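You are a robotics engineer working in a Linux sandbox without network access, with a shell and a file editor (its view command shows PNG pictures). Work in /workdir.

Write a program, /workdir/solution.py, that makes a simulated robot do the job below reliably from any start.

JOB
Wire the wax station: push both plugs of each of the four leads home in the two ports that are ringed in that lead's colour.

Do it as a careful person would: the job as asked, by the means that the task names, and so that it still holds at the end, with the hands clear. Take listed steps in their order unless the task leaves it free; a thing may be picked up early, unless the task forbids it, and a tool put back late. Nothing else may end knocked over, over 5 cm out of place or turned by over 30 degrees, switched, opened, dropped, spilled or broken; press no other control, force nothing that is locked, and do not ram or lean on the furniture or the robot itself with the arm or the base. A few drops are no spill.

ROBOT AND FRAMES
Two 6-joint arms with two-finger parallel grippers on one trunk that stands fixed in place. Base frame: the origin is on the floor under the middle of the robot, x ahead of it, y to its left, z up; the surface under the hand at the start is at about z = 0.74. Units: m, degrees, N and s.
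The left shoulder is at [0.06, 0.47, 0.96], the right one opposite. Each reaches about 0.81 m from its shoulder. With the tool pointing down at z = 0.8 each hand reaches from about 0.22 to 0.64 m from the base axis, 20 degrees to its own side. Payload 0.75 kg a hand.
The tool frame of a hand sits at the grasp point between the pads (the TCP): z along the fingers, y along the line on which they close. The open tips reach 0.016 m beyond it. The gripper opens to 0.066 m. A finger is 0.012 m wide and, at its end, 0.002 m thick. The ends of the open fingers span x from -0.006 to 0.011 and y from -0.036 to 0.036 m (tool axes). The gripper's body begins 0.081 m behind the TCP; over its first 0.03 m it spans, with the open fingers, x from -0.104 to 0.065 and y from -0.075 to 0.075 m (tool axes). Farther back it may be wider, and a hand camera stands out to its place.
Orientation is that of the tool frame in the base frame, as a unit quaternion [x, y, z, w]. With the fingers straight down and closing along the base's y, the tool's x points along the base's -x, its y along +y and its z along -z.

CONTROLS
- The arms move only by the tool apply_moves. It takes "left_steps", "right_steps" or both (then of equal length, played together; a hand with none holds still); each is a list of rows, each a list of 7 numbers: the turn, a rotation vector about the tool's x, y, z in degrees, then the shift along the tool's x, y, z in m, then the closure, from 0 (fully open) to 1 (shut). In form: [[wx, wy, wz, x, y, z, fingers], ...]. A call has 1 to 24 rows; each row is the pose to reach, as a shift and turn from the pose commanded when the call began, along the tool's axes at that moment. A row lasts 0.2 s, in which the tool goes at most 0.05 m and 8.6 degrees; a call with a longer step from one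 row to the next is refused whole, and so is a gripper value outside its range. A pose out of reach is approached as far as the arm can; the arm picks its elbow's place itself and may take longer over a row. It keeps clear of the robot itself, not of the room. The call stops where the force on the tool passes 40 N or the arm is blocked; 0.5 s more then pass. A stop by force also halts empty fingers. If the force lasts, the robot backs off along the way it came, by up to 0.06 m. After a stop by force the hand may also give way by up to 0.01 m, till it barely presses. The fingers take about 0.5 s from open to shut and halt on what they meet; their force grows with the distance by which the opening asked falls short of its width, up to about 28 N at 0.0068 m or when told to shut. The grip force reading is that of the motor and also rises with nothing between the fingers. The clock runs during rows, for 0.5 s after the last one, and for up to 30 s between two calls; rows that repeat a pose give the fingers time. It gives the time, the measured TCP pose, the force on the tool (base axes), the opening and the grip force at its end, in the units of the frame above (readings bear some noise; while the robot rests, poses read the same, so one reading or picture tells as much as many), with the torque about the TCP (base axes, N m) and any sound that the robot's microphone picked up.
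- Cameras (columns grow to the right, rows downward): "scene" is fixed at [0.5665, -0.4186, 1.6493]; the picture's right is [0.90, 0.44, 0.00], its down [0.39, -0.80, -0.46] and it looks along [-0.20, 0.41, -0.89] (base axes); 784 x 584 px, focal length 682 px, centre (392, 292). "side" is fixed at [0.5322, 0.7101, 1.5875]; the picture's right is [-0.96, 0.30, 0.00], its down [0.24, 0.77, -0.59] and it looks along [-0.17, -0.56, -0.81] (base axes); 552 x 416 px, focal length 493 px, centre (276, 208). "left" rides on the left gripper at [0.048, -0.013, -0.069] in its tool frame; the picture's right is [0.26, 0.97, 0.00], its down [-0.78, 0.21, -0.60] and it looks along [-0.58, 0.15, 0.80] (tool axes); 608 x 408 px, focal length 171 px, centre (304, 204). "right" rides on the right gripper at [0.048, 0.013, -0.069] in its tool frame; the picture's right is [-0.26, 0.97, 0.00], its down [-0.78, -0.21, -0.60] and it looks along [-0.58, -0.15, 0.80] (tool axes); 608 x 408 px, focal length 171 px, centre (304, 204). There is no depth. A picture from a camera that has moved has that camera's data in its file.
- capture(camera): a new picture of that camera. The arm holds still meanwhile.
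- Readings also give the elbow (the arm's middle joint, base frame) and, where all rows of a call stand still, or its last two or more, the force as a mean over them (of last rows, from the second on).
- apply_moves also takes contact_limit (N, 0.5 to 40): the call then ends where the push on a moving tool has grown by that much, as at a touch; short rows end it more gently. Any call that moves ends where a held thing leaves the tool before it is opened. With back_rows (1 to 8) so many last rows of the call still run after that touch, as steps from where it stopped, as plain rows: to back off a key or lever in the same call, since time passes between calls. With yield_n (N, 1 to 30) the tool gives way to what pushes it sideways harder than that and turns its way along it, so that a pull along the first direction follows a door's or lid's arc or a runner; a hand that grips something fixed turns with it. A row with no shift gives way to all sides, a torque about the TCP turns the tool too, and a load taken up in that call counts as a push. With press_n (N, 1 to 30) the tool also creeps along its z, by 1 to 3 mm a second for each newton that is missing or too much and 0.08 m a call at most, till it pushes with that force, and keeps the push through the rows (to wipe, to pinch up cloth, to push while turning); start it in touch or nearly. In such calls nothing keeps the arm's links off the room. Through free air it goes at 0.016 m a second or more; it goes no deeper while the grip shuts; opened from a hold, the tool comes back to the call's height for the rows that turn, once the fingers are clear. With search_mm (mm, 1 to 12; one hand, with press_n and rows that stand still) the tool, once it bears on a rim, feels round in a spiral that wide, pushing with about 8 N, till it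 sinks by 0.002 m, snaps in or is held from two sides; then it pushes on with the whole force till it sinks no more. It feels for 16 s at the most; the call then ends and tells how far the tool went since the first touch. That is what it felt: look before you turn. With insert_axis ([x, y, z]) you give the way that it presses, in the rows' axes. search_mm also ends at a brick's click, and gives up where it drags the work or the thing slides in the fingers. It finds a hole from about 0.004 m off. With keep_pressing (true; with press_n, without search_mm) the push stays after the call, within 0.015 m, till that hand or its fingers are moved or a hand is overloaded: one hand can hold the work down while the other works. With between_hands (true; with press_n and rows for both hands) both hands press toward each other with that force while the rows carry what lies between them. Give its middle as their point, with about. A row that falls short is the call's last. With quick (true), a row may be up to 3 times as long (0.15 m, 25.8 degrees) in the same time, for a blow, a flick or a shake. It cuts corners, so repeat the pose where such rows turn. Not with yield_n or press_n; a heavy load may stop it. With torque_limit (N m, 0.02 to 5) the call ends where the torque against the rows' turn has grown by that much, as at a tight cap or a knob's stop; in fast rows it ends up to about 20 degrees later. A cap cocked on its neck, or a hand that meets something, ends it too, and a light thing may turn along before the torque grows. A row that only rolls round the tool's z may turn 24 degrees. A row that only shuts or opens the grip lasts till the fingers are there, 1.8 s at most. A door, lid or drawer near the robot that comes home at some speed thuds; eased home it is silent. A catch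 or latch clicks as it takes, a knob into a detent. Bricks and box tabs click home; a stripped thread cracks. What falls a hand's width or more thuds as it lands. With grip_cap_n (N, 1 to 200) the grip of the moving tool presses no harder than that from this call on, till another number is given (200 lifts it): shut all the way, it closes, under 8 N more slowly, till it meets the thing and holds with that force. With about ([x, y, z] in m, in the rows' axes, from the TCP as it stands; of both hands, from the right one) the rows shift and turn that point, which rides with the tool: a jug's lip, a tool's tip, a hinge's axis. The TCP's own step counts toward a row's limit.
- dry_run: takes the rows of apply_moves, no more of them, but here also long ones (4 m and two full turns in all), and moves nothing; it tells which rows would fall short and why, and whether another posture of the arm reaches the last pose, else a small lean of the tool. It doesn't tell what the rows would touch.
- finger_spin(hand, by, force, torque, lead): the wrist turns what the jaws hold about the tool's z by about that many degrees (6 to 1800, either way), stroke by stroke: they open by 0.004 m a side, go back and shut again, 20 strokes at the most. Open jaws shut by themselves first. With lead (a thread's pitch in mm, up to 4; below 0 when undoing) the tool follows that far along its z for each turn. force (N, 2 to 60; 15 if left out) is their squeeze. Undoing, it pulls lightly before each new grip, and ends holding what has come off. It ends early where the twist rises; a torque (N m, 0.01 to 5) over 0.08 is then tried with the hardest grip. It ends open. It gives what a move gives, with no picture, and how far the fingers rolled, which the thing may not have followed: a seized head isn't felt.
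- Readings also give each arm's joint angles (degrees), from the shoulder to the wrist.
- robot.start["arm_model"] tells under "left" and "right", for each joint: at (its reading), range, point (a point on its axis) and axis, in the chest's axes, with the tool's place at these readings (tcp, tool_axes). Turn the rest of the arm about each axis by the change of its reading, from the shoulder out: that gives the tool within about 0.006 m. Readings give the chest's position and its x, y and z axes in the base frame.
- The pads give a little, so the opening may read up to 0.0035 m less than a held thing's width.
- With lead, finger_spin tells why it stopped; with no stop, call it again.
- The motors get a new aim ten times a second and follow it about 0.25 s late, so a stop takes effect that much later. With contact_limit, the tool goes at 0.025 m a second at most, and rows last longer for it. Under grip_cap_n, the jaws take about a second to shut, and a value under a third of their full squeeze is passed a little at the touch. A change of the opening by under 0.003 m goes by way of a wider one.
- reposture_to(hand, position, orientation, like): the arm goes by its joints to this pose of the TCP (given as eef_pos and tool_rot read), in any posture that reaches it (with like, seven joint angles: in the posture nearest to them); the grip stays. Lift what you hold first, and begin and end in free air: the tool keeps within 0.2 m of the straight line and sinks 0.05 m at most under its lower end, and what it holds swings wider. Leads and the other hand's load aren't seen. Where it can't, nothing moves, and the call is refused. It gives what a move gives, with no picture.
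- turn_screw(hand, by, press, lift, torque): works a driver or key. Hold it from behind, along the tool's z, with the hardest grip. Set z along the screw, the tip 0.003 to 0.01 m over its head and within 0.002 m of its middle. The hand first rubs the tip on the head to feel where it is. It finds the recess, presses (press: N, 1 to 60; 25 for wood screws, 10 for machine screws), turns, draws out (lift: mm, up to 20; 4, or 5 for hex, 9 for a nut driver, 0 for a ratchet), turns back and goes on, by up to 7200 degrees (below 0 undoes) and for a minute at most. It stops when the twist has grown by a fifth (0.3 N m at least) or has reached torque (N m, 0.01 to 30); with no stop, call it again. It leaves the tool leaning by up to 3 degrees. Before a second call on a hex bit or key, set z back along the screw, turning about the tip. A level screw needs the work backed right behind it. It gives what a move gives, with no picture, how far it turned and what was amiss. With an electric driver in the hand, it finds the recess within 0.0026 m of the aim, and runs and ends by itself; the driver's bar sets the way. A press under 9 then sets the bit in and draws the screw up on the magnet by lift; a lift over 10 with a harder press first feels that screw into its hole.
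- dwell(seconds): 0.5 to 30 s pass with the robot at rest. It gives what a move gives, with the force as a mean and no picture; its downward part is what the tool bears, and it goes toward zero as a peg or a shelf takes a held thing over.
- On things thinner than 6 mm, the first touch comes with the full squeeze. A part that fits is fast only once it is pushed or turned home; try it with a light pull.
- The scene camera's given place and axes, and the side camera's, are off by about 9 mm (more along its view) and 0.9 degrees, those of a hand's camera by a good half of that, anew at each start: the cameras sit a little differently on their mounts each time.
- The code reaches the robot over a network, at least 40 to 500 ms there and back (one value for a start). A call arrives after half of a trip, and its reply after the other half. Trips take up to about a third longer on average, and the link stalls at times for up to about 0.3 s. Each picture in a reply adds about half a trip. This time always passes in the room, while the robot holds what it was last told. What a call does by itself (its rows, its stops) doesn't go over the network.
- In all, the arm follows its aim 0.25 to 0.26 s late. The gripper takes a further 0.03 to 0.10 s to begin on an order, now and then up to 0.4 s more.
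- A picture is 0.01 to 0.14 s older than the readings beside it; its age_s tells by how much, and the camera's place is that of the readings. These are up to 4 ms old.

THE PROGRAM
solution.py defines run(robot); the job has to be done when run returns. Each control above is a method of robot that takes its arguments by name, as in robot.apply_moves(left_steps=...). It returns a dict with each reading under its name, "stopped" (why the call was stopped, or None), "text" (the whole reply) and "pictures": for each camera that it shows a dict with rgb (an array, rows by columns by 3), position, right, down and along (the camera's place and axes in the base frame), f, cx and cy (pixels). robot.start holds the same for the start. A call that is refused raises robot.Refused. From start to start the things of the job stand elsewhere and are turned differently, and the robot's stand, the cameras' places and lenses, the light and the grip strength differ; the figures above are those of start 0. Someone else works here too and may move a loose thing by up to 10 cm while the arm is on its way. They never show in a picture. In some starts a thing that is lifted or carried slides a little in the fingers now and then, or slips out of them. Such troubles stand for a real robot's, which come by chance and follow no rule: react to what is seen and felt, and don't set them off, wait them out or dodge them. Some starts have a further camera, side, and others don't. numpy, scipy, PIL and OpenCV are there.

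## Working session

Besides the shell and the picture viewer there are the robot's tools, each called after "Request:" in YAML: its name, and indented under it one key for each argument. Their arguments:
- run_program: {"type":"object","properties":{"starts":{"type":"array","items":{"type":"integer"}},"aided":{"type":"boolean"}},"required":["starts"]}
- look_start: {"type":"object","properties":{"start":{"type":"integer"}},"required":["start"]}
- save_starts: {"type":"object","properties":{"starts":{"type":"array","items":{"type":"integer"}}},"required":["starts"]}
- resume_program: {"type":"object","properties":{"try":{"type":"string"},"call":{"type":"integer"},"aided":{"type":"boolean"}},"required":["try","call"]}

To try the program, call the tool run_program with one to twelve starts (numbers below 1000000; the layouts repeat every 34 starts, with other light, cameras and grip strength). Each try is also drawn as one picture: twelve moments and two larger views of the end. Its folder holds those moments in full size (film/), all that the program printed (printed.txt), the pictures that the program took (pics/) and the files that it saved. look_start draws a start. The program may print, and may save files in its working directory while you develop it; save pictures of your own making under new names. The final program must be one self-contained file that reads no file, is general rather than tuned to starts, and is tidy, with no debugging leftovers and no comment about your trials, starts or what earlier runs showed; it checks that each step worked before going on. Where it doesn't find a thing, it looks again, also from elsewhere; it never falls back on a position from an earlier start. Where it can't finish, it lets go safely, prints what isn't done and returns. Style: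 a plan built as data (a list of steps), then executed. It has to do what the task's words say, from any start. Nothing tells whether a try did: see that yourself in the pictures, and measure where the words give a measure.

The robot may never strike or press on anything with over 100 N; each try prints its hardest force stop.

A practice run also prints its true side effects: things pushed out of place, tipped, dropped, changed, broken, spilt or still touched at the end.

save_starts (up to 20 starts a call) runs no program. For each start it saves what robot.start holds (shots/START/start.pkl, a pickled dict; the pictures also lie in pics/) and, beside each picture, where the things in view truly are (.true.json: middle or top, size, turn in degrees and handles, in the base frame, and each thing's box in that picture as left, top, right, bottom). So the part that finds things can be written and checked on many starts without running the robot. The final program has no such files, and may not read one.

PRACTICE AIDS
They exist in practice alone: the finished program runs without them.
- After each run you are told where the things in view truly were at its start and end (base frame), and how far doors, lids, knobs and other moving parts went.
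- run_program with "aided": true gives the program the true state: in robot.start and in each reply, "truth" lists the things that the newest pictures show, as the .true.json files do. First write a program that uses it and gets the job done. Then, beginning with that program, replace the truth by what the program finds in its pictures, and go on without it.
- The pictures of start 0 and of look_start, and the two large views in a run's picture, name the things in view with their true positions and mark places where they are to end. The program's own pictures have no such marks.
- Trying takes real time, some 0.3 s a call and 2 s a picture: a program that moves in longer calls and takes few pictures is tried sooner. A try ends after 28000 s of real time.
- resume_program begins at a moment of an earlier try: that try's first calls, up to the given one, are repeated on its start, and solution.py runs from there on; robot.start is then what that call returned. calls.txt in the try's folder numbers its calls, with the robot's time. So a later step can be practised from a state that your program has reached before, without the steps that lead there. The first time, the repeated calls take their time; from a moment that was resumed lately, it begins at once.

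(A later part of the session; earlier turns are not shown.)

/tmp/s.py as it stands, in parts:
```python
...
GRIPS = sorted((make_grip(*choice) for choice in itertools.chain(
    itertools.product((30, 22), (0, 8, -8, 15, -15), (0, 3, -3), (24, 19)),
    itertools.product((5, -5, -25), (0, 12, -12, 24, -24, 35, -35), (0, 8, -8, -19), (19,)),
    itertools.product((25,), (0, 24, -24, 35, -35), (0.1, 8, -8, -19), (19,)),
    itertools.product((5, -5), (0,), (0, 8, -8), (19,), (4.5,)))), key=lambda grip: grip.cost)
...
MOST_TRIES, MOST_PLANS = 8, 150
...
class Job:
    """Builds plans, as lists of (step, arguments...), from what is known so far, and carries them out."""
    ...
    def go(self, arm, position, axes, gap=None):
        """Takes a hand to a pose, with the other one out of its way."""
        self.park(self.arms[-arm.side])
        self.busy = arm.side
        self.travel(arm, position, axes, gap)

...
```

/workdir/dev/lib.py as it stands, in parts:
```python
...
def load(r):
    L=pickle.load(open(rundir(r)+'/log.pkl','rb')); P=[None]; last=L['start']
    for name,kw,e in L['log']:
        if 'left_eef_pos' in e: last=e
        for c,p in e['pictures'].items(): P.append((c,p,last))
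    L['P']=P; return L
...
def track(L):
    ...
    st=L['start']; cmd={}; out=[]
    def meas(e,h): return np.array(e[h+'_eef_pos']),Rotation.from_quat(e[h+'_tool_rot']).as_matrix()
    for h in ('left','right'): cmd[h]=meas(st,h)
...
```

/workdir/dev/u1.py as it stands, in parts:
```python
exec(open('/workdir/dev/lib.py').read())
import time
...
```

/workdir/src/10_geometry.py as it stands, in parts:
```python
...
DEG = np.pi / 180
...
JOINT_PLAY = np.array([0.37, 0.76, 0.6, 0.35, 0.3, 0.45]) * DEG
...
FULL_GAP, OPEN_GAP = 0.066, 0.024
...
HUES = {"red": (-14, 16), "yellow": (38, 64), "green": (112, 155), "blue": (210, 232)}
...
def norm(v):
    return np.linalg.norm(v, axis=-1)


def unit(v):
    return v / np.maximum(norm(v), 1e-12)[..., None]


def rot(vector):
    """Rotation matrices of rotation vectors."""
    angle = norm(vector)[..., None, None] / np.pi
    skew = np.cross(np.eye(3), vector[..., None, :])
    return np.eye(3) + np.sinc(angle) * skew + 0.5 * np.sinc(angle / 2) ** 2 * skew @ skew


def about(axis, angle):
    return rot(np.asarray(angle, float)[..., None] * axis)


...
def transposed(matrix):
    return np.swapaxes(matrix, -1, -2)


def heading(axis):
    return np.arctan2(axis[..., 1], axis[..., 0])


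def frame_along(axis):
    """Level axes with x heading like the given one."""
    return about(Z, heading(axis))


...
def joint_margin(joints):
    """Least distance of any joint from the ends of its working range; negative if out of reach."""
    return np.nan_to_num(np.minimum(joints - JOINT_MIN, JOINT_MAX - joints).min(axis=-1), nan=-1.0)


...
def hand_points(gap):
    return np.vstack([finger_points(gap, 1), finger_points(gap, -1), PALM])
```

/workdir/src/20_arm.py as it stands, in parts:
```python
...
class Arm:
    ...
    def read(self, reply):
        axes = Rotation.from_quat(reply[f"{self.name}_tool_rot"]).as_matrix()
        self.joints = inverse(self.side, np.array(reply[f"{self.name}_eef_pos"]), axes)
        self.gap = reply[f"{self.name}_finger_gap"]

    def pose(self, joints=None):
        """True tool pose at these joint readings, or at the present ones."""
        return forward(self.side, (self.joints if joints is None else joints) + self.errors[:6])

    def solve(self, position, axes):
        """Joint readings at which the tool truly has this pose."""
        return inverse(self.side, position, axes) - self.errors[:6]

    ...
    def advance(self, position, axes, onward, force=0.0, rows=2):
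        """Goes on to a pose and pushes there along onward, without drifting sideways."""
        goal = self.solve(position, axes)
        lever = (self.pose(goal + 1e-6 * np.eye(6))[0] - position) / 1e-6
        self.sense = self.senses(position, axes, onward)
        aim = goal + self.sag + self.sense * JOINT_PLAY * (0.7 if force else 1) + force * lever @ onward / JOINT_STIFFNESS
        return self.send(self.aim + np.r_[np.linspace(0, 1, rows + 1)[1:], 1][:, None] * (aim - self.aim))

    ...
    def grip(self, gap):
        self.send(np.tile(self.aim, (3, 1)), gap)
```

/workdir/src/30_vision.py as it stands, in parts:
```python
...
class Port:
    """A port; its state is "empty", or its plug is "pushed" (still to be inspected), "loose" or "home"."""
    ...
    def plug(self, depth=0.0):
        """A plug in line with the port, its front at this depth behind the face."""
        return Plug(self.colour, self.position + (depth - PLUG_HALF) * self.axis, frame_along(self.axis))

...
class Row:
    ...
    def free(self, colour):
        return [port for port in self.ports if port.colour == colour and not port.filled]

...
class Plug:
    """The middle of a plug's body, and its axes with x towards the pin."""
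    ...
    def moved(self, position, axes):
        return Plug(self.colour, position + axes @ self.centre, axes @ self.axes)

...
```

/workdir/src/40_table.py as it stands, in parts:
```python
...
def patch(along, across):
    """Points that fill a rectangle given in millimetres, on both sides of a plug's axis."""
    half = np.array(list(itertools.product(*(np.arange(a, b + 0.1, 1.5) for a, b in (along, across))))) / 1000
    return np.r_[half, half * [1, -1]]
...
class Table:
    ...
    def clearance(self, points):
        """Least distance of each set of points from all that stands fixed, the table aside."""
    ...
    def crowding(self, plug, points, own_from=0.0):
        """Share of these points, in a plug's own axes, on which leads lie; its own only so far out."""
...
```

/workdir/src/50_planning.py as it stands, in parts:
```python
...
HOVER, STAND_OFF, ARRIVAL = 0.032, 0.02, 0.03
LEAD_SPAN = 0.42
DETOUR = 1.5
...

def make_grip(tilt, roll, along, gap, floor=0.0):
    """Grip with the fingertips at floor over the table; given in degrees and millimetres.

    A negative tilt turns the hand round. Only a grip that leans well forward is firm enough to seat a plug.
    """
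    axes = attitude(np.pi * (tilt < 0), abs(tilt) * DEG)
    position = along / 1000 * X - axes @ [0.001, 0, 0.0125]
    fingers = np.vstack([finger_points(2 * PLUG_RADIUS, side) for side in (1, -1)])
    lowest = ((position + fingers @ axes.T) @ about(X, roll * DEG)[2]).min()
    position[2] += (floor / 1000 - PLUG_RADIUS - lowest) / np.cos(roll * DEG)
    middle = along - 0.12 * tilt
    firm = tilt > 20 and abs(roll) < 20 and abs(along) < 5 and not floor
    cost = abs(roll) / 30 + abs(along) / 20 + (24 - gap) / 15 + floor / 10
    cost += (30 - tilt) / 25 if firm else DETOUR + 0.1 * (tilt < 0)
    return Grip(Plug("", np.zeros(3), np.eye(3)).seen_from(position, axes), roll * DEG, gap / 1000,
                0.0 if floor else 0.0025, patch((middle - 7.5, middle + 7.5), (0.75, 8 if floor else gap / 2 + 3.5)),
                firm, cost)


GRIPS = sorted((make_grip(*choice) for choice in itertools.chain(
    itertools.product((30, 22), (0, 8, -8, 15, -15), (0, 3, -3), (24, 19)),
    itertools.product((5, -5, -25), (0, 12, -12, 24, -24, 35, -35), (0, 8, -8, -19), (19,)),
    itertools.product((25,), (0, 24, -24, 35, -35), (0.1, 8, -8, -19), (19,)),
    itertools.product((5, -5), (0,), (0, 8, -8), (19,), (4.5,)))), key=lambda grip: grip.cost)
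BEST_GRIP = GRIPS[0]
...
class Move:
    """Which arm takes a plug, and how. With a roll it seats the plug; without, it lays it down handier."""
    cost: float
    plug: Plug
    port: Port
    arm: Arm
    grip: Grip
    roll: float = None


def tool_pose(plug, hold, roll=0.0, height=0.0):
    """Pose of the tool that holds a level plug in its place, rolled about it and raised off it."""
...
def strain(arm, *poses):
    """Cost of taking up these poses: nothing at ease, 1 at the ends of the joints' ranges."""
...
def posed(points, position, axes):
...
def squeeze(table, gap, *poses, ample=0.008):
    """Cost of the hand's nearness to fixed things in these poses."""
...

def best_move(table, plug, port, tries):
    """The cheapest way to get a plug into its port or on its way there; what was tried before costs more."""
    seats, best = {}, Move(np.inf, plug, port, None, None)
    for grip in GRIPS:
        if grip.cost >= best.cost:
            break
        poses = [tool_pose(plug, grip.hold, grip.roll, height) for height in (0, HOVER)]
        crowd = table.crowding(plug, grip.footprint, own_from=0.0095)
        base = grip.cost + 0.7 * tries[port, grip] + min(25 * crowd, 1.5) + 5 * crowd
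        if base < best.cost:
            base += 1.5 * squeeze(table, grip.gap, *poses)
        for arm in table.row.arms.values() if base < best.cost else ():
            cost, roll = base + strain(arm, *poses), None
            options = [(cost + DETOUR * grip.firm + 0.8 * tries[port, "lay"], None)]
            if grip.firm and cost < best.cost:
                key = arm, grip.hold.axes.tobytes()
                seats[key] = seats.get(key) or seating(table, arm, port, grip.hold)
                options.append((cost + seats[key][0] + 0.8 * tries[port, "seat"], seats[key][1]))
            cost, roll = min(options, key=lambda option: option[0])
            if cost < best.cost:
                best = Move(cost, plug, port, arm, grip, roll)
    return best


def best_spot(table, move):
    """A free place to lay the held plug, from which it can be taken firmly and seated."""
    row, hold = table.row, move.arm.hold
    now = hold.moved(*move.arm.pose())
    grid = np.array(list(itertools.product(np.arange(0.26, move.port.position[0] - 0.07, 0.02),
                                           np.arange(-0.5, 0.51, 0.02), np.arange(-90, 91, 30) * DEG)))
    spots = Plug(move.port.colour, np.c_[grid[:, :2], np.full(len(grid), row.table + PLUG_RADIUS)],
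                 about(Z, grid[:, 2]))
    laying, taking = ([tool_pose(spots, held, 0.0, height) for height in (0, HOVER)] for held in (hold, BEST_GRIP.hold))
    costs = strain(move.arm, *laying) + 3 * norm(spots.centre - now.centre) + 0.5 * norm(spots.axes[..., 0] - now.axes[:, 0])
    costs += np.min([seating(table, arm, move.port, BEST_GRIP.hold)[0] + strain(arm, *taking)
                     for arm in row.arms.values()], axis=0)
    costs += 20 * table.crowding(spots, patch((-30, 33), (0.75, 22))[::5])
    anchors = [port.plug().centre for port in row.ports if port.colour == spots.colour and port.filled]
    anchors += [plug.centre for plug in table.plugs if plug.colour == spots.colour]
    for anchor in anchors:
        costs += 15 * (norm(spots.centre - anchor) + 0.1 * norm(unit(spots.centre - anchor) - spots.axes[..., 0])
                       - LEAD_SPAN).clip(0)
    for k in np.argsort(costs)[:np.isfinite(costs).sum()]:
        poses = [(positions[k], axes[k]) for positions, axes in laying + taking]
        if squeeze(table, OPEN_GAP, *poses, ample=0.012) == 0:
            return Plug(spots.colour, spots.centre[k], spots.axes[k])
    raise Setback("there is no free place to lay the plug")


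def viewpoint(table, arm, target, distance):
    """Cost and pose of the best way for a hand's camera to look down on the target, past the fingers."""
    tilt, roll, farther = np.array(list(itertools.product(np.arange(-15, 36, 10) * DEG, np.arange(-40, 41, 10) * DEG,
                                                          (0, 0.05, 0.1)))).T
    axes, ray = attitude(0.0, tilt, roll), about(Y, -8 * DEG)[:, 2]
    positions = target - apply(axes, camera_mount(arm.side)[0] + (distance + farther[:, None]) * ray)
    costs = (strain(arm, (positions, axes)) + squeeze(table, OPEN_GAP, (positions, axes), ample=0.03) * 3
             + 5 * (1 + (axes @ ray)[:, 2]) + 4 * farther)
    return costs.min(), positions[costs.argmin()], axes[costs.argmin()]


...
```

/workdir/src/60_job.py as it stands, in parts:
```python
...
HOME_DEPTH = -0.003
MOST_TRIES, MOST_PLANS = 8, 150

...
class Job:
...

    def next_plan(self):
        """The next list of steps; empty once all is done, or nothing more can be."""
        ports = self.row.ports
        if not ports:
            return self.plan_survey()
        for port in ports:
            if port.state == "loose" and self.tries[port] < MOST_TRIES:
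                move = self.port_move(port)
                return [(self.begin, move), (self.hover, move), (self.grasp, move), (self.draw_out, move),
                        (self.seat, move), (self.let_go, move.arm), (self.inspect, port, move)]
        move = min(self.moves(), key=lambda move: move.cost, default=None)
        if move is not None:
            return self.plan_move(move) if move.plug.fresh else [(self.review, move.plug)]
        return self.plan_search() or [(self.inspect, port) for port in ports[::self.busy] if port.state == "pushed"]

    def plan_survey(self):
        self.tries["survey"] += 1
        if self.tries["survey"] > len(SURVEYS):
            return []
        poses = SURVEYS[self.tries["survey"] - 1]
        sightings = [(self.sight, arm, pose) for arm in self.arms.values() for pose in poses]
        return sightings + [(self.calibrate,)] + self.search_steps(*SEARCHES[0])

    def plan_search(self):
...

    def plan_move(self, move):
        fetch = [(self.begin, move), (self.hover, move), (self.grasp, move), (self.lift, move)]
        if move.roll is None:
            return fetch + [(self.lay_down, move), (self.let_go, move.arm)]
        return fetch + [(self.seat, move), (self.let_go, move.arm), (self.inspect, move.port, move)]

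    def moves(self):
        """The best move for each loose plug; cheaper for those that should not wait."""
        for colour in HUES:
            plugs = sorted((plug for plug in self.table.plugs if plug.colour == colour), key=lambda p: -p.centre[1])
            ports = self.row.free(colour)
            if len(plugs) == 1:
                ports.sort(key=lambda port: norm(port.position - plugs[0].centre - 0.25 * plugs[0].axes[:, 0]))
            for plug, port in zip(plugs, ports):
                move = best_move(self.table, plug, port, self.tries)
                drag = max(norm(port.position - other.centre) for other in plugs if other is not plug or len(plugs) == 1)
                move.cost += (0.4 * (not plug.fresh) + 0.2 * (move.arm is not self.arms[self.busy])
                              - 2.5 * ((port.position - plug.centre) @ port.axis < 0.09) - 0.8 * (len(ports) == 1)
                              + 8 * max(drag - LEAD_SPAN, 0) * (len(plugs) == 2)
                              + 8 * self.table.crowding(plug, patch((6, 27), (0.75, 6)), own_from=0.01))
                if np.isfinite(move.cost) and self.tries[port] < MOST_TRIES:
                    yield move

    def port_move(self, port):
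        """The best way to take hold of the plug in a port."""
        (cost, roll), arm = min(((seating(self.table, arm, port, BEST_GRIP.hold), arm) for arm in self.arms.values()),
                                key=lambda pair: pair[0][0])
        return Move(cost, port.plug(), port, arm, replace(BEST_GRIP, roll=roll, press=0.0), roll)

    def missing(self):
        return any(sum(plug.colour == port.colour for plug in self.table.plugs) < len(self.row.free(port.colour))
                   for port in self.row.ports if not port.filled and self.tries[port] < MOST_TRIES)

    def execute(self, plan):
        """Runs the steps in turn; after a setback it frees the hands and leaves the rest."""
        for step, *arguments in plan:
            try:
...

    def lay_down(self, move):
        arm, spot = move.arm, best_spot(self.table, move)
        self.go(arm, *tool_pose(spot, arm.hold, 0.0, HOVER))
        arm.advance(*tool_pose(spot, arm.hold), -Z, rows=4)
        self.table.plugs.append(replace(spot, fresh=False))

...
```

```bash
cd /workdir; python3 - <<'EOF'
def sub(f,a,b):
    s=open(f).read(); assert s.count(a)==1,(f,a,s.count(a)); open(f,'w').write(s.replace(a,b))
f='src/50_planning.py'
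sub(f,'def make_grip(tilt, roll, along, gap, floor=0.0):','def make_grip(firm, tilt, roll, along, gap, floor=0.0):')
sub(f,'''    firm = tilt > 20 and abs(roll) < 20 and abs(along) < 5 and not floor
''','')
sub(f,'''    itertools.product((30, 22), (0, 8, -8, 15, -15), (0, 3, -3), (24, 19)),
    itertools.product((5, -5, -25), (0, 12, -12, 24, -24, 35, -35), (0, 8, -8, -19), (19,)),
    itertools.product((25,), (0, 24, -24, 35, -35), (0.1, 8, -8, -19), (19,)),
    itertools.product((5, -5), (0,), (0, 8, -8), (19,), (4.5,)))), key=lambda grip: grip.cost)''','''    itertools.product([True], (30, 22), (0, 8, -8, 15, -15), (0, 3, -3), (24, 19)),
    itertools.product([False], (5, -5, 25, -25), (0, 12, -12, 24, -24, 35, -35), (0, 8, -8, -19), [19]),
    itertools.product([False], (5, -5), [0], (0, 8, -8), [19], [4.5]))), key=lambda grip: grip.cost)''')
EOF
cat > dev/mock.py <<'EOF'
exec(open('/workdir/dev/lib.py').read())
import json,time,io,contextlib
YS=np.array([.354,.294,.138,.082,.026,-.03,-.166,-.296]); COL='red yellow yellow red green blue blue green'.split()
class Fake:
    class Refused(Exception): pass
    def __init__(s,start):
        s.start=start; s.t=0; s.calls=0; s.pose={h:(np.array(start[h+'_eef_pos']),Rotation.from_quat(start[h+'_tool_rot']).as_matrix()) for h in ('left','right')}; s.gap=dict(left=.066,right=.066); s.minclear=1; s.job=None; s.minarm=1; s.snap=0
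    def apply_moves(s,**kw):
        (k,rows),=kw.items(); h=k.split('_')[0]; p,R=s.pose[h]; rows=np.array(rows); assert len(rows)<=24
        st=np.diff(np.r_[np.zeros((1,7)),rows],axis=0); assert norm(st[:,3:6]).max()<=0.05,norm(st[:,3:6]).max()
        Q=rot(np.r_[np.zeros((1,3)),rows[:,:3]]*DEG); assert Rotation.from_matrix(transposed(Q[:-1])@Q[1:]).magnitude().max()<8.6*DEG
        P=p+rows[:,3:6]@R.T; A=R@Q[1:]; s.pose[h]=P[-1],A[-1]; s.gap[h]=max((1-rows[-1,6])*.066,0.0115); s.t+=0.2*len(rows)+0.8; s.calls+=1
        o='left' if h=='right' else 'right'; H=posed(hand_points(s.gap[h]),P,A); s.minarm=min(s.minarm,norm(H[:,::5,None]-posed(hand_points(.03),*s.pose[o])[::5]).min())
        if s.job.row.ports and len(rows)>9: s.minclear=min(s.minclear,s.job.table.clearance(H).min())
        r=dict(stopped=None)
        for g in s.pose: r[g+'_eef_pos']=s.pose[g][0]; r[g+'_tool_rot']=Rotation.from_matrix(s.pose[g][1]).as_quat(); r[g+'_finger_gap']=s.gap[g]
        return r
class MJob(Job):
    def look(s,arm): s.robot.t+=0.5
    def calibrate(s):
        s.row.ports=s.P; s.row.calibrate=lambda:None; s.table.plugs=list(s.T)
    def look_down(s,target,distance):
        s.table.study=lambda v:None; Job.look_down(s,target,distance)
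        s.table.plugs=[p for p in s.table.plugs if norm(p.centre-target)>0.15]+[p for p in s.T if norm(p.centre-target)<=0.15]
        for p in s.T:
            if norm(p.centre-target)<=0.15: p.fresh=True
    def hover(s,m):
        s.go(m.arm,*tool_pose(m.plug,m.grip.hold,m.grip.roll,HOVER),gap=m.grip.gap); s.table.plugs.remove(m.plug); s.T.remove(m.plug); s.log.append(f"{m.plug.colour[0]}{m.arm.name[0].upper()}{'' if m.roll is not None else '*'}{round(m.grip.roll/DEG) or ''}/{'' if m.roll is None else round(m.roll/DEG)}")
    def lay_down(s,m): Job.lay_down(s,m); s.T.append(s.table.plugs[-1]); s.log.append(str(np.round(s.T[-1].centre[:2],2))+str(round(heading(s.T[-1].axes[:,0])/DEG)))
    def find_held(s,m,v): return None
    def find_port(s,p,v,pl): return replace(p)
    def push(s,m,port):
        m.arm.advance(*tool_pose(port.plug(-0.001),m.arm.hold,m.roll),port.axis); s.robot.t+=12; return True
    def inspect(s,port,just_left=None):
        if not just_left: m=s.port_move(port); s.go(m.arm,*tool_pose(m.plug,m.grip.hold,m.roll,HOVER),gap=OPEN_GAP)
        port.state='home'
JOINT_PLAY[:]=0
for n in map(int,sys.argv[1:]):
    rng=np.random.default_rng(n); st=pickle.load(open(f'/workdir/shots/{n%34}/start.pkl','rb')); T=json.load(open(f'/workdir/shots/{n%34}/pics/000_scene.true.json'))['things']
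    R=Fake(st); J=MJob(R); R.job=J; J.T=[]; J.log=[]
    for t in T:
        if 'plug' in t['name']:
            col=t['name'].split()[0]; c=np.array(t['centre']); ks=[np.array(k) for u in T if u['name']==col+' lead' for k in u['corners']]
            if not ks: continue
            a=unit((c-min(ks,key=lambda k:norm(k-c)))*[1,1,0]); J.T.append(Plug(col,c,frame_along(a)))
    fx=max(rng.uniform(.47,.57),max(p.centre[0] for p in J.T)+0.012); ys=(YS+rng.uniform(-.12,.12))*rng.choice([1,-1])
    J.P=sorted([Port(c,np.array([fx,y,.7855])) for c,y in zip(COL,ys)],key=lambda p:-p.position[1])
    t0=time.process_time(); out=io.StringIO()
    with contextlib.redirect_stdout(out):
        for k in range(MOST_PLANS):
            plan=J.next_plan()
            if not plan: break
            J.execute(plan)
        for a in J.arms.values(): J.execute([(J.park,a)])
    print(n,'home',sum(p.state=='home' for p in J.P),'left',len(J.T),'fx %.2f t %.0f calls %d cpu %.1f clear %.4f arms %.2f'%(fx,R.t,R.calls,time.process_time()-t0,R.minclear,R.minarm),' '.join(J.log),*[l for l in out.getvalue().split('\n') if 'fail' in l][:4])
EOF
(python3 dev/mock.py $(seq 0 2 33) > /tmp/m0 2>&1 &  python3 dev/mock.py $(seq 1 2 33) > /tmp/m1 2>&1; wait; cat /tmp/m0 /tmp/m1)
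```

```text
0 home 8 left 0 fx 0.53 t 426 calls 126 cpu 19.8 clear 0.0085 arms 0.19 rL/10 rL/-15 bR/-5 bL/-35 yL/5 yR/30 gL8/-25 gR/-15
2 home 8 left 0 fx 0.50 t 415 calls 123 cpu 16.5 clear 0.0085 arms 0.14 yL15/0 yL/5 rL/10 rL15/-5 gL/-20 gR-15/-15 bR-8/-5 bL/-30
4 home 8 left 0 fx 0.56 t 530 calls 172 cpu 47.9 clear 0.0085 arms 0.20 bR/30 bL/0 rL*/ [0.3 0.1]60 rR/5 rL*/ [ 0.32 -0.1 ]-60 rR/-15 yL*/ [0.3 0.1]60 yR/0 yR-15/-10 gR*-24/ [ 0.32 -0.2 ]-90 gR/20 gL15/0
6 home 8 left 0 fx 0.52 t 451 calls 138 cpu 26.7 clear 0.0085 arms 0.16 yR15/0 yL-15/-35 gL/15 gR/20 bL/0 bR/30 rL/-25 rL*/ [ 0.3 -0.1]-60 rR/-10
8 home 7 left 1 fx 0.55 t 373 calls 110 cpu 34.0 clear 0.0085 arms 0.19 bR8/15 rL/0 yL/10 yL15/0 rL/-25 gL/0 gR/-10
10 home 8 left 0 fx 0.57 t 460 calls 139 cpu 35.9 clear 0.0085 arms 0.19 rL/-25 rR8/-5 bL/5 bR*/ [ 0.32 -0.08]-90 bL/0 gR/30 gL8/15 yL/-35 yR/-10
12 home 8 left 0 fx 0.51 t 468 calls 139 cpu 36.1 clear 0.0028 arms 0.22 bL/0 bR/0 rL/0 rL/-25 yL/5 yL*-35/ [0.42 0.4 ]90 yL/20 gR-15/0 gL15/0
14 home 8 left 0 fx 0.55 t 423 calls 125 cpu 24.0 clear 0.0085 arms 0.21 rL/10 rL/-15 yL/5 gL8/-25 gR/-10 bR/0 bL/-30 yL15/0
16 home 8 left 0 fx 0.53 t 468 calls 146 cpu 34.3 clear 0.0085 arms 0.11 bL-8/0 gL/10 yL*/ [0.34 0.06]90 gR-8/20 yR/0 bR/25 yR*/ [ 0.36 -0.16]-90 yR/-10 rL8/-30 rR/-15
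18 home 8 left 0 fx 0.51 t 483 calls 151 cpu 26.7 clear 0.0085 arms 0.10 bR/10 bL/0 gR/0 gL8/5 yL*/ [0.3 0.1]60 yR/0 yR/-10 rL*8/ [0.28 0.1 ]90 rR/0 rR/-15
20 home 8 left 0 fx 0.50 t 468 calls 146 cpu 38.2 clear 0.0008 arms 0.19 bL-15/0 rL-15/-30 bR15/25 rR/-15 gR-8/10 gL/10 yL*/ [0.3 0.1]60 yR/0 yR*24/ [ 0.38 -0.18]-90 yR/-10
22 home 7 left 1 fx 0.52 t 452 calls 145 cpu 58.7 clear 0.0085 arms 0.24 bL/5 rL/-20 rL*15/ [ 0.3  -0.08]-60 rR/-10 yL/-30 yL*/ [ 0.3 -0.1]-60 yR/-5 bR*/ [ 0.34 -0.06]-90 bL/0 gL15/15
24 home 8 left 0 fx 0.50 t 481 calls 150 cpu 47.5 clear 0.0085 arms 0.15 bL-8/0 bR*24/ [ 0.34 -0.06]-90 bL/0 gR/15 gL8/10 rL/-25 rL*/ [ 0.3 -0.1]-60 rR/-15 yL/-35 yR-15/-5
26 home 8 left 0 fx 0.52 t 414 calls 123 cpu 18.2 clear 0.0085 arms 0.20 rR/20 bR15/-5 yL8/0 yL/5 rL/10 bL/-35 gR/10 gR-15/-15
28 home 8 left 0 fx 0.56 t 503 calls 160 cpu 40.4 clear 0.0085 arms 0.14 gR/0 gL8/0 bL/-5 bR/10 rL*/ [0.3 0.1]60 rR/0 rR15/20 yL*/ [0.3 0.1]60 yR/-5 yR*35/ [ 0.38 -0.18]-90 yR/-15
30 home 7 left 1 fx 0.51 t 402 calls 123 cpu 37.6 clear 0.0085 arms 0.27 yL/10 rR/30 bR/0 bL/-25 gL/-15 gR-8/-10 rL*-24/ [0.4 0.3]90 rL/15
32 home 8 left 0 fx 0.52 t 444 calls 135 cpu 20.4 clear 0.0085 arms 0.19 bR15/0 bR-15/15 yL-15/10 rL/0 rL/15 gL8/-5 gR-8/-10 yR*/ [ 0.36 -0.04]-90 yL/0
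1 home 8 left 0 fx 0.52 t 421 calls 125 cpu 19.4 clear 0.0085 arms 0.20 bR/5 bL-15/0 yL15/5 yL/20 gR/0 gL15/0 rL/0 rL8/-25
3 home 7 left 0 fx 0.56 t 597 calls 190 cpu 57.2 clear 0.0085 arms 0.27 bR15/0 yL*/ [0.46 0.26]90 yL/5 rL/10 rR*24/ [ 0.38 -0.04]-90 rL/-20 bR-15/0 gL/-30 gR/-15 yR*35/ Step 'lay_down' failed: the right arm has no clear way. Step 'lay_down_anyhow' failed: the right arm has no clear way.
5 home 8 left 0 fx 0.55 t 421 calls 125 cpu 10.3 clear 0.0085 arms 0.23 rL/0 bL/-15 bR/0 rL8/-25 gL/0 gR/0 yL/15 yL/0
7 home 8 left 0 fx 0.53 t 472 calls 148 cpu 35.4 clear 0.0085 arms 0.21 bL-15/0 bR/5 gR/0 gL8/0 rL*/ [0.3 0.1]60 rR/0 rR/20 yL*/ [0.3 0.1]60 yR/-5 yR15/-15
9 home 8 left 0 fx 0.56 t 469 calls 146 cpu 30.5 clear 0.0085 arms 0.10 bR/0 gR/20 gR/-15 rR/30 rL/10 yL/5 bL*/ [0.34 0.06]90 bR/5 yR*-8/ [ 0.32 -0.08]-90 yL/-5
11 home 7 left 0 fx 0.49 t 590 calls 188 cpu 70.5 clear 0.0077 arms 0.27 rR15/-15 bL*-12/ [0.4  0.22]90 bL/0 rL/-30 gR-8/5 gL/10 yL*/ [0.3 0.1]60 yR/0 yR/-10 bR*35/ Step 'lay_down' failed: the right arm has no clear way. Step 'lay_down_anyhow' failed: the right arm has no clear way.
13 home 8 left 0 fx 0.56 t 452 calls 137 cpu 27.4 clear 0.0085 arms 0.16 gR15/0 gL/0 yR*12/ [0.36 0.  ]-90 bR/5 yL/0 yL/15 bR/35 rL8/0 rL/-25
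15 home 8 left 0 fx 0.54 t 450 calls 137 cpu 25.3 clear 0.0085 arms 0.17 bR/0 bL-15/-15 yL15/0 yL/15 gR/-5 gL-15/0 rR*-8/ [ 0.28 -0.1 ]-90 rL/0 rL/-25
17 home 8 left 0 fx 0.55 t 441 calls 135 cpu 21.5 clear 0.0082 arms 0.20 yL/0 bL*-8/ [0.34 0.08]60 yL/-10 bR/-5 bR/0 rR-8/25 rL/5 gL/-30 gR-15/-15
19 home 8 left 0 fx 0.51 t 461 calls 139 cpu 20.9 clear 0.0085 arms 0.16 gR/0 rL/0 rL/-25 bL/0 bR-8/0 gL8/0 yL/20 yR*/ [ 0.32 -0.08]-90 yL/5
21 home 8 left 0 fx 0.55 t 419 calls 124 cpu 11.4 clear 0.0085 arms 0.25 yL15/0 yL/10 rL/15 rL/0 bR/0 bL/-25 gL8/-10 gR/-5
23 home 8 left 0 fx 0.54 t 417 calls 123 cpu 11.6 clear 0.0085 arms 0.27 yL/10 rL15/0 rL/15 yL8/0 gL/-5 gR/-5 bR/0 bL/-20
25 home 8 left 0 fx 0.50 t 449 calls 137 cpu 19.0 clear 0.0085 arms 0.20 yL/0 yL15/-15 rR15/5 bR/-10 rL/5 gR/0 gR/-20 bL*/ [0.32 0.08]90 bR/0
27 home 8 left 0 fx 0.54 t 423 calls 125 cpu 22.5 clear 0.0085 arms 0.11 yR8/-5 gR-8/25 gL/15 yL/-40 rL/-25 rR-8/-10 bL/0 bR/30
29 home 7 left 1 fx 0.52 t 374 calls 111 cpu 31.9 clear 0.0085 arms 0.20 yL/10 rL/0 rL/15 bR/0 bL/-25 gL8/-10 gR-8/-10
31 home 8 left 0 fx 0.56 t 510 calls 162 cpu 40.2 clear 0.0060 arms 0.19 yL/-30 yR/0 rL/-20 rR/-5 bR*/ [ 0.3 -0.1]-60 bL/0 bR*-15/ [0.32 0.1 ]60 bL/5 gR*-8/ [ 0.28 -0.1 ]-90 gL/-5 gL8/20
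33 home 8 left 0 fx 0.51 t 496 calls 158 cpu 34.6 clear 0.0085 arms 0.17 yR8/-10 gR/5 bR/20 bR*-8/ [0.3 0.1]60 bL/0 yL*/ [0.32 0.08]90 yR/0 gR*/ [0.28 0.08]90 gL/10 rL/-30 rR-8/-15
```

```bash
cd /workdir; cat >> dev/mock.py <<'EOF'
    for p in J.T:
        print('   left',p.colour,p.centre,round(heading(p.axes[:,0])/DEG),'ports',ys.round(2))
        for g in GRIPS:
            poses=[tool_pose(p,g.hold,g.roll,h) for h in (0,HOVER)]; room=min(J.table.clearance(posed(hand_points(g.gap),*q)) for q in poses)
            m=[min(joint_margin(a.solve(*q)) for q in poses)/DEG for a in J.arms.values()]
            if room>-0.003: print('     ',g.hold.centre,g.hold.axes[:,0],round(g.roll/DEG),'room %.4f'%room,np.round(m))
EOF
python3 dev/mock.py 8 22 29 30 2>&1 | cut -c1-200 | head -90
```

```text
8 home 7 left 1 fx 0.55 t 373 calls 110 cpu 29.0 clear 0.0085 arms 0.19 bR8/15 rL/0 yL/10 yL15/0 rL/-25 gL/0 gR/-10
   left blue [0.539 0.225 0.746] 82 ports [ 0.47  0.41  0.25  0.2   0.14  0.09 -0.05 -0.18]
      [0.0023 0.     0.0153] [-0.9063  0.      0.4226] -24 room -0.0014 [ 16. -57.]
      [0.0029 0.     0.0165] [-0.9063  0.      0.4226] -35 room -0.0021 [ -3. -57.]
      [0.0096 0.     0.0119] [-0.9063  0.      0.4226] -24 room -0.0029 [ 17. -57.]
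      [0.0012 0.     0.0147] [ 0.9962 -0.     -0.0872] -35 room -0.0027 [ -1. -57.]
      [0.0029 0.     0.0165] [ 0.9063 -0.     -0.4226] -35 room -0.0028 [ -7. -57.]
      [0.0092 0.     0.014 ] [-0.9962  0.      0.0872] -35 room -0.0022 [ -5. -57.]
22 home 7 left 1 fx 0.52 t 452 calls 145 cpu 53.2 clear 0.0085 arms 0.24 bL/5 rL/-20 rL*15/ [ 0.3  -0.08]-60 rR/-10 yL/-30 yL*/ [ 0.3 -0.1]-60 yR/-5 bR*/ [ 0.34 -0.06]-90 bL/0 gL15/15
   left green [ 0.51  -0.286  0.746] -72 ports [-0.28 -0.22 -0.07 -0.01  0.05  0.1   0.24  0.37]
29 home 7 left 1 fx 0.52 t 374 calls 111 cpu 25.5 clear 0.0085 arms 0.20 yL/10 rL/0 rL/15 bR/0 bL/-25 gL8/-10 gR-8/-10
   left yellow [ 0.503 -0.012  0.746] -85 ports [ 0.36  0.3   0.14  0.08  0.03 -0.03 -0.16 -0.29]
      [-0.005   0.      0.0187] [-0.9063  0.      0.4226] 24 room -0.0019 [ 12. -57.]
      [-0.0068  0.      0.0154] [-0.9962  0.      0.0872] 35 room -0.0019 [4. 2.]
      [ 0.0101 -0.      0.0131] [ 0.9063 -0.     -0.4226] 35 room -0.0014 [-57.  -2.]
      [ 0.02   -0.      0.0117] [ 0.9962 -0.     -0.0872] 24 room -0.0026 [-11.   3.]
      [-0.0144  0.      0.0245] [-0.9063  0.      0.4226] 35 room -0.0028 [  4. -57.]
      [ 0.0201 -0.      0.013 ] [ 0.9962 -0.     -0.0872] 35 room -0.0013 [-3.  7.]
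30 home 7 left 1 fx 0.51 t 402 calls 123 cpu 38.1 clear 0.0085 arms 0.27 yL/10 rR/30 bR/0 bL/-25 gL/-15 gR-8/-10 rL*-24/ [0.4 0.3]90 rL/15
   left yellow [ 0.495 -0.002  0.746] -90 ports [ 0.34  0.28  0.12  0.06  0.01 -0.05 -0.18 -0.31]
      [0.0023 0.     0.0153] [ 0.9063 -0.     -0.4226] 24 room -0.0027 [-57.  11.]
      [0.0029 0.     0.0165] [ 0.9063 -0.     -0.4226] 35 room -0.0025 [-57.   0.]
```

```bash
cd /workdir; cat > dev/nw.py <<'EOF'
import json,cv2,numpy as np,sys,os
ims=[]
for n in map(int,sys.argv[1:]):
    T=[t for t in json.load(open(f'shots/{n}/pics/000_scene.true.json'))['things'] if 'plug' in t['name']]
    t=max(T,key=lambda t:t['centre'][0]); im=cv2.imread(f'shots/{n}/pics/000_scene.png'); im=cv2.copyMakeBorder(im,100,100,100,100,0)
    b=t['box']; u,v=(b[0]+b[2])//2+100,(b[1]+b[3])//2+100; c=cv2.resize(im[v-80:v+80,u-80:u+80],None,fx=2.5,fy=2.5,interpolation=cv2.INTER_CUBIC)
    cv2.putText(c,f"{n} {t['name'][:3]} {t['centre'][:2]}",(5,20),0,0.6,(0,255,255),2); ims.append(c)
while len(ims)%4: ims.append(ims[0]*0)
cv2.imwrite('dev/a.png',np.vstack([np.hstack(ims[i:i+4]) for i in range(0,len(ims),4)]))
EOF
python3 dev/nw.py 1 3 6 13 21 28 29 30 31 8 22 11
```

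```text
(no output)
```

View /workdir/dev/a.png

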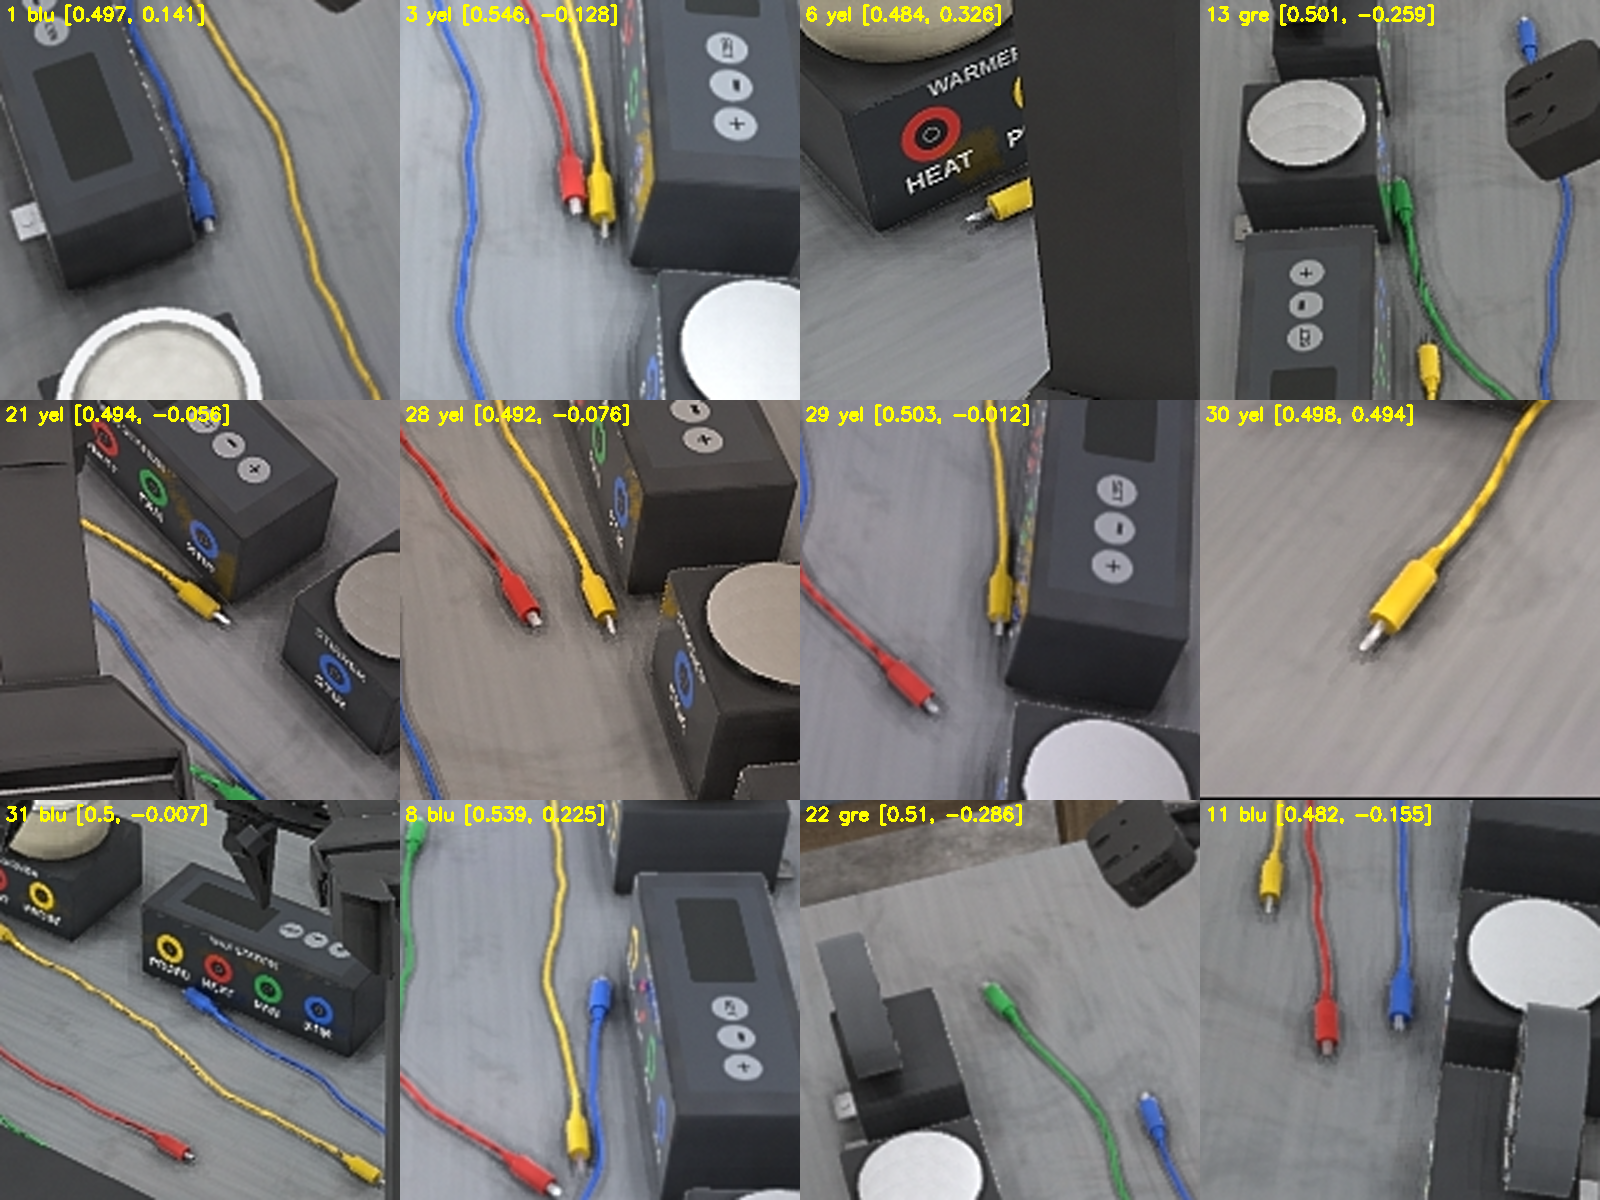

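```bash
cd /workdir; python3 - <<'EOF'
def sub(f,a,b):
    s=open(f).read(); assert s.count(a)==1,(f,a,s.count(a)); open(f,'w').write(s.replace(a,b))
f='src/50_planning.py'
sub(f,'LEAD_SPAN = 0.42','LEAD_LENGTH, SLACK_SPAN, TOW = 0.49, 0.42, 0.14')
sub(f,'- LEAD_SPAN).clip(0)','- SLACK_SPAN).clip(0)')
sub(f,'''def best_move(''','''def boxed_in(table, plug):
    """Whether a plug lies too near fixed things for a firm grip."""
    return squeeze(table, OPEN_GAP, tool_pose(plug, BEST_GRIP.hold, np.array([-15, 0, 15]) * DEG)).min() > 0.6


def best_move(''')
sub(f,'''def viewpoint(''','''def towing_pose(table, arm, tail):
    """Where to take the held plug, so that its lead draws the plug at its tail out into the open."""
    now = arm.hold.moved(*arm.pose())
    grid = np.array(list(itertools.product(np.arange(0.26, 0.45, 0.03), np.arange(-0.6, 0.61, 0.02),
                                           table.row.table + np.arange(0.07, 0.3, 0.05), np.arange(-90, 91, 45) * DEG)))
    pull = grid[:, :3] - tail.centre
    towed = tail.centre + unit(pull * [1, 1, 0]) * (norm(pull) - LEAD_LENGTH).clip(0)[:, None]
    positions, axes = tool_pose(Plug(tail.colour, grid[:, :3], about(Z, grid[:, 3])), arm.hold)
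    middle = table.row.ports[0].position[0] - 0.15
    costs = (strain(arm, (positions, axes)) + 30 * abs(norm(pull) - LEAD_LENGTH - TOW) + 20 * abs(towed[:, 0] - middle)
             + 4 * grid[:, 2] + 2 * norm(grid[:, :3] - now.centre) + 0.3 * abs(grid[:, 3] - heading(now.axes[:, 0])))
    return positions[costs.argmin()], axes[costs.argmin()]


def viewpoint(''')
sub(f,'''(0, 12, -12, 24, -24, 35, -35)''','''(0, 12, -12, 24, -24)''')
sub(f,'''    """Which arm takes a plug, and how. With a roll it seats the plug; without, it lays it down handier."""''','''    """Which arm takes a plug, and how. With a roll it seats the plug; without, it lays it down handier.

    On the way it tows the tail, if one is given: the lead's other plug, which cannot be taken where it is.
    """''')
sub(f,'''    roll: float = None
''','''    roll: float = None
    tail: Plug = None
''')
f='src/60_job.py'
s=open(f).read(); a=s.index('    def next_plan'); b=s.index('    def plan_survey')
s=s[:a]+'''    def next_plan(self):
        """The next list of steps; empty once all is done, or nothing more can be."""
        ports = self.row.ports
        if not ports:
            return self.plan_survey()
        move = min(self.moves(), key=lambda move: move.cost, default=None)
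        if move is not None:
            return self.plan_move(move) if move.plug.fresh else [(self.review, move.plug)]
        return self.plan_search() or [(self.inspect, port) for port in ports[::self.busy] if port.state == "pushed"]

'''+s[b:]
a=s.index('    def plan_move'); b=s.index('    def port_move')
s=s[:a]+'''    def plan_move(self, move):
        plan = [(self.begin, move), (self.hover, move), (self.grasp, move),
                (self.draw_out if move.port.filled else self.lift, move)]
        if move.tail is not None:
            plan += [(self.tow, move)]
        if move.roll is None:
            return plan + [(self.lay_down, move), (self.let_go, move.arm)]
        return plan + [(self.seat, move), (self.let_go, move.arm), (self.inspect, move.port, move)]

    def moves(self):
        """The best move for each plug that needs one; cheaper for those that should not wait."""
        for colour in HUES:
            plugs = sorted((plug for plug in self.table.plugs if plug.colour == colour), key=lambda p: -p.centre[1])
            ports = self.row.free(colour)
            if len(plugs) == 1:
                ports.sort(key=lambda port: norm(port.position - plugs[0].centre - 0.25 * plugs[0].axes[:, 0]))
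            moves = [best_move(self.table, plug, port, self.tries) for plug, port in zip(plugs, ports)]
            stuck = [move.plug for move in moves if self.tries[colour, "tow"] < MOST_TOWS
                     and (boxed_in(self.table, move.plug) or move.cost > HOPELESS)]
            for move in moves:
                other = next((plug for plug in plugs if plug is not move.plug), None)
                move.cost += (0.4 * (not move.plug.fresh) + 0.2 * (move.arm is not self.arms[self.busy])
                              - 0.8 * (len(ports) == 1)
                              + 8 * self.table.crowding(move.plug, patch((6, 27), (0.75, 6)), own_from=0.01))
                if other in stuck:
                    move.tail, move.cost = other, move.cost - 3
                elif other is not None:
                    move.cost += 8 * max(norm(move.port.position - other.centre) - SLACK_SPAN, 0)
                if (move.port.position - move.plug.centre) @ move.port.axis < 0.09 and move.plug not in stuck:
                    move.cost -= 2
            for port in self.row.ports:
                if port.colour == colour and (port.state == "loose" or port.filled and stuck):
                    moves.append(replace(self.port_move(port), tail=stuck[0] if stuck else None, cost=HOPELESS))
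            yield from (move for move in moves if np.isfinite(move.cost) and self.tries[move.port] < MOST_TRIES)

'''+s[b:]
s=s.replace('''MOST_TRIES, MOST_PLANS = 8, 150''','''HOPELESS = 5.0
MOST_TRIES, MOST_TOWS, MOST_PLANS = 8, 3, 150''')
s=s.replace('''    def lay_down(self, move):''','''    def tow(self, move):
        self.tries[move.port.colour, "tow"] += 1
        self.go(move.arm, *towing_pose(self.table, move.arm, move.tail))
        move.tail.centre = move.tail.centre + TOW * unit((move.arm.pose()[0] - move.tail.centre) * [1, 1, 0])

    def lay_down(self, move):''')
open(f,'w').write(s)
f='dev/mock.py'
sub(f,'''    def find_held''','''    def tow(s,m):
        a=m.tail.centre; Job.tow(s,m); m.tail.axes=frame_along(a-m.tail.centre); s.log.append('tow'+str(np.round(m.arm.pose()[0],2))+str(np.round(m.tail.centre[:2]-a[:2],2)))
    def draw_out(s,m): m.port.state='empty'; s.log.append('OUT')
    def find_held''')
sub(f,'''s.table.plugs.remove(m.plug); s.T.remove(m.plug);''','''s.table.plugs=[p for p in s.table.plugs if p is not m.plug]; s.T=[p for p in s.T if p is not m.plug];''')
EOF
(python3 dev/mock.py 8 22 29 30 3 11 > /tmp/m0 2>&1 &  python3 dev/mock.py 4 12 20 24 28 31 > /tmp/m1 2>&1; wait; cat /tmp/m0 /tmp/m1 | cut -c1-330)
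```

```text
8 home 8 left 0 fx 0.55 t 418 calls 125 cpu 20.0 clear 0.0085 arms 0.19 bR8/15 tow[ 0.26 -0.33  0.82][-0.06 -0.13] yL/10 tow[0.26 0.6  1.02][-0.06  0.13] bL-15/0 rL15/0 rL/-25 yL-8/5 gL/0 gR/-10
22 home 8 left 0 fx 0.52 t 507 calls 162 cpu 42.5 clear 0.0085 arms 0.24 rL/-20 tow[0.26 0.59 0.97][-0.06  0.13] gL15/15 tow[0.29 0.29 0.82][-0.05  0.13] gR8/25 rL*-8/ [ 0.3 -0.1]-60 rR/-10 bL/5 yL/-30 yL*/ [ 0.3 -0.1]-60 yR/-5 bR*/ [ 0.34 -0.06]-90 bL/0
29 home 8 left 0 fx 0.52 t 416 calls 125 cpu 16.3 clear 0.0085 arms 0.20 yL/10 tow[0.29 0.58 0.82][-0.05  0.13] yL/0 rL/0 rL/15 bR/0 bL/-25 gL8/-10 gR-8/-10
30 home 8 left 0 fx 0.51 t 446 calls 137 cpu 30.5 clear 0.0085 arms 0.27 yL/10 tow[0.26 0.58 0.82][-0.05  0.13] yL/0 rR/30 bR/0 bL/-25 gL/-15 gR-8/-10 rL*-24/ [0.4 0.3]90 rL/15
3 home 8 left 0 fx 0.56 t 453 calls 139 cpu 33.5 clear 0.0085 arms 0.27 rL/10 tow[0.26 0.45 0.82][-0.06  0.13] rL/-20 bR15/0 yL*/ tow[0.26 0.44 0.82][-0.06  0.13] [0.36 0.36]90 yL15/-10 yL/5 bR-15/0 gL/-30 gR/-15
11 home 8 left 0 fx 0.49 t 475 calls 149 cpu 36.7 clear 0.0077 arms 0.27 bL*-12/ tow[0.29 0.44 0.82][-0.04  0.13] [0.34 0.36]90 bL8/-5 bL/0 gR-8/5 gL/10 rR15/-15 rL/-30 yL*/ [0.3 0.1]60 yR/0 yR/-10
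4 home 8 left 0 fx 0.56 t 509 calls 162 cpu 37.6 clear 0.0085 arms 0.20 gL15/0 tow[0.41 0.26 0.82][0.05 0.13] gR-15/20 bR/30 bL/0 rL*/ [0.3 0.1]60 rR/5 rL*/ [ 0.32 -0.1 ]-60 rR/-15 yL*/ [0.3 0.1]60 yR/0 yR-15/-10
12 home 8 left 0 fx 0.51 t 425 calls 126 cpu 16.5 clear 0.0085 arms 0.22 yL/5 tow[ 0.26 -0.13  0.82][-0.05 -0.13] yL-15/20 bL/0 bR/0 rL/0 rL/-25 gR-15/0 gL15/0
20 home 8 left 0 fx 0.50 t 472 calls 148 cpu 30.8 clear 0.0085 arms 0.19 bL-15/0 tow[0.26 0.38 0.82][-0.05  0.13] bL/-5 rL-15/-30 yL*/ tow[0.26 0.51 0.82][-0.04  0.13] [0.3 0.1]60 rR/-15 yR/0 gR-8/10 gL/10 yL*-8/ [ 0.3 -0.1]-60 yR/-10
24 home 8 left 0 fx 0.50 t 452 calls 138 cpu 37.1 clear 0.0085 arms 0.15 bL-8/0 tow[0.26 0.28 0.82][-0.05  0.13] bR/25 gR/15 gL8/10 rL/-25 rL*/ [ 0.3 -0.1]-60 rR/-15 yL/-35 yR-15/-5
28 home 8 left 0 fx 0.56 t 512 calls 163 cpu 46.6 clear 0.0085 arms 0.14 gR/0 gL8/0 bL/-5 bR/10 yL*/ tow[0.29 0.51 0.82][-0.05  0.13] [0.3 0.1]60 yR/-5 yL*/ [ 0.36 -0.1 ]-60 yR8/-15 rL*/ [0.3 0.1]60 rR/0 rR15/20
31 home 8 left 0 fx 0.56 t 510 calls 162 cpu 33.8 clear 0.0060 arms 0.19 yL/-30 yR/0 rL/-20 rR/-5 bR*/ [ 0.3 -0.1]-60 bL/0 bR*-15/ [0.32 0.1 ]60 bL/5 gR*-8/ [ 0.28 -0.1 ]-90 gL/-5 gL8/20
```

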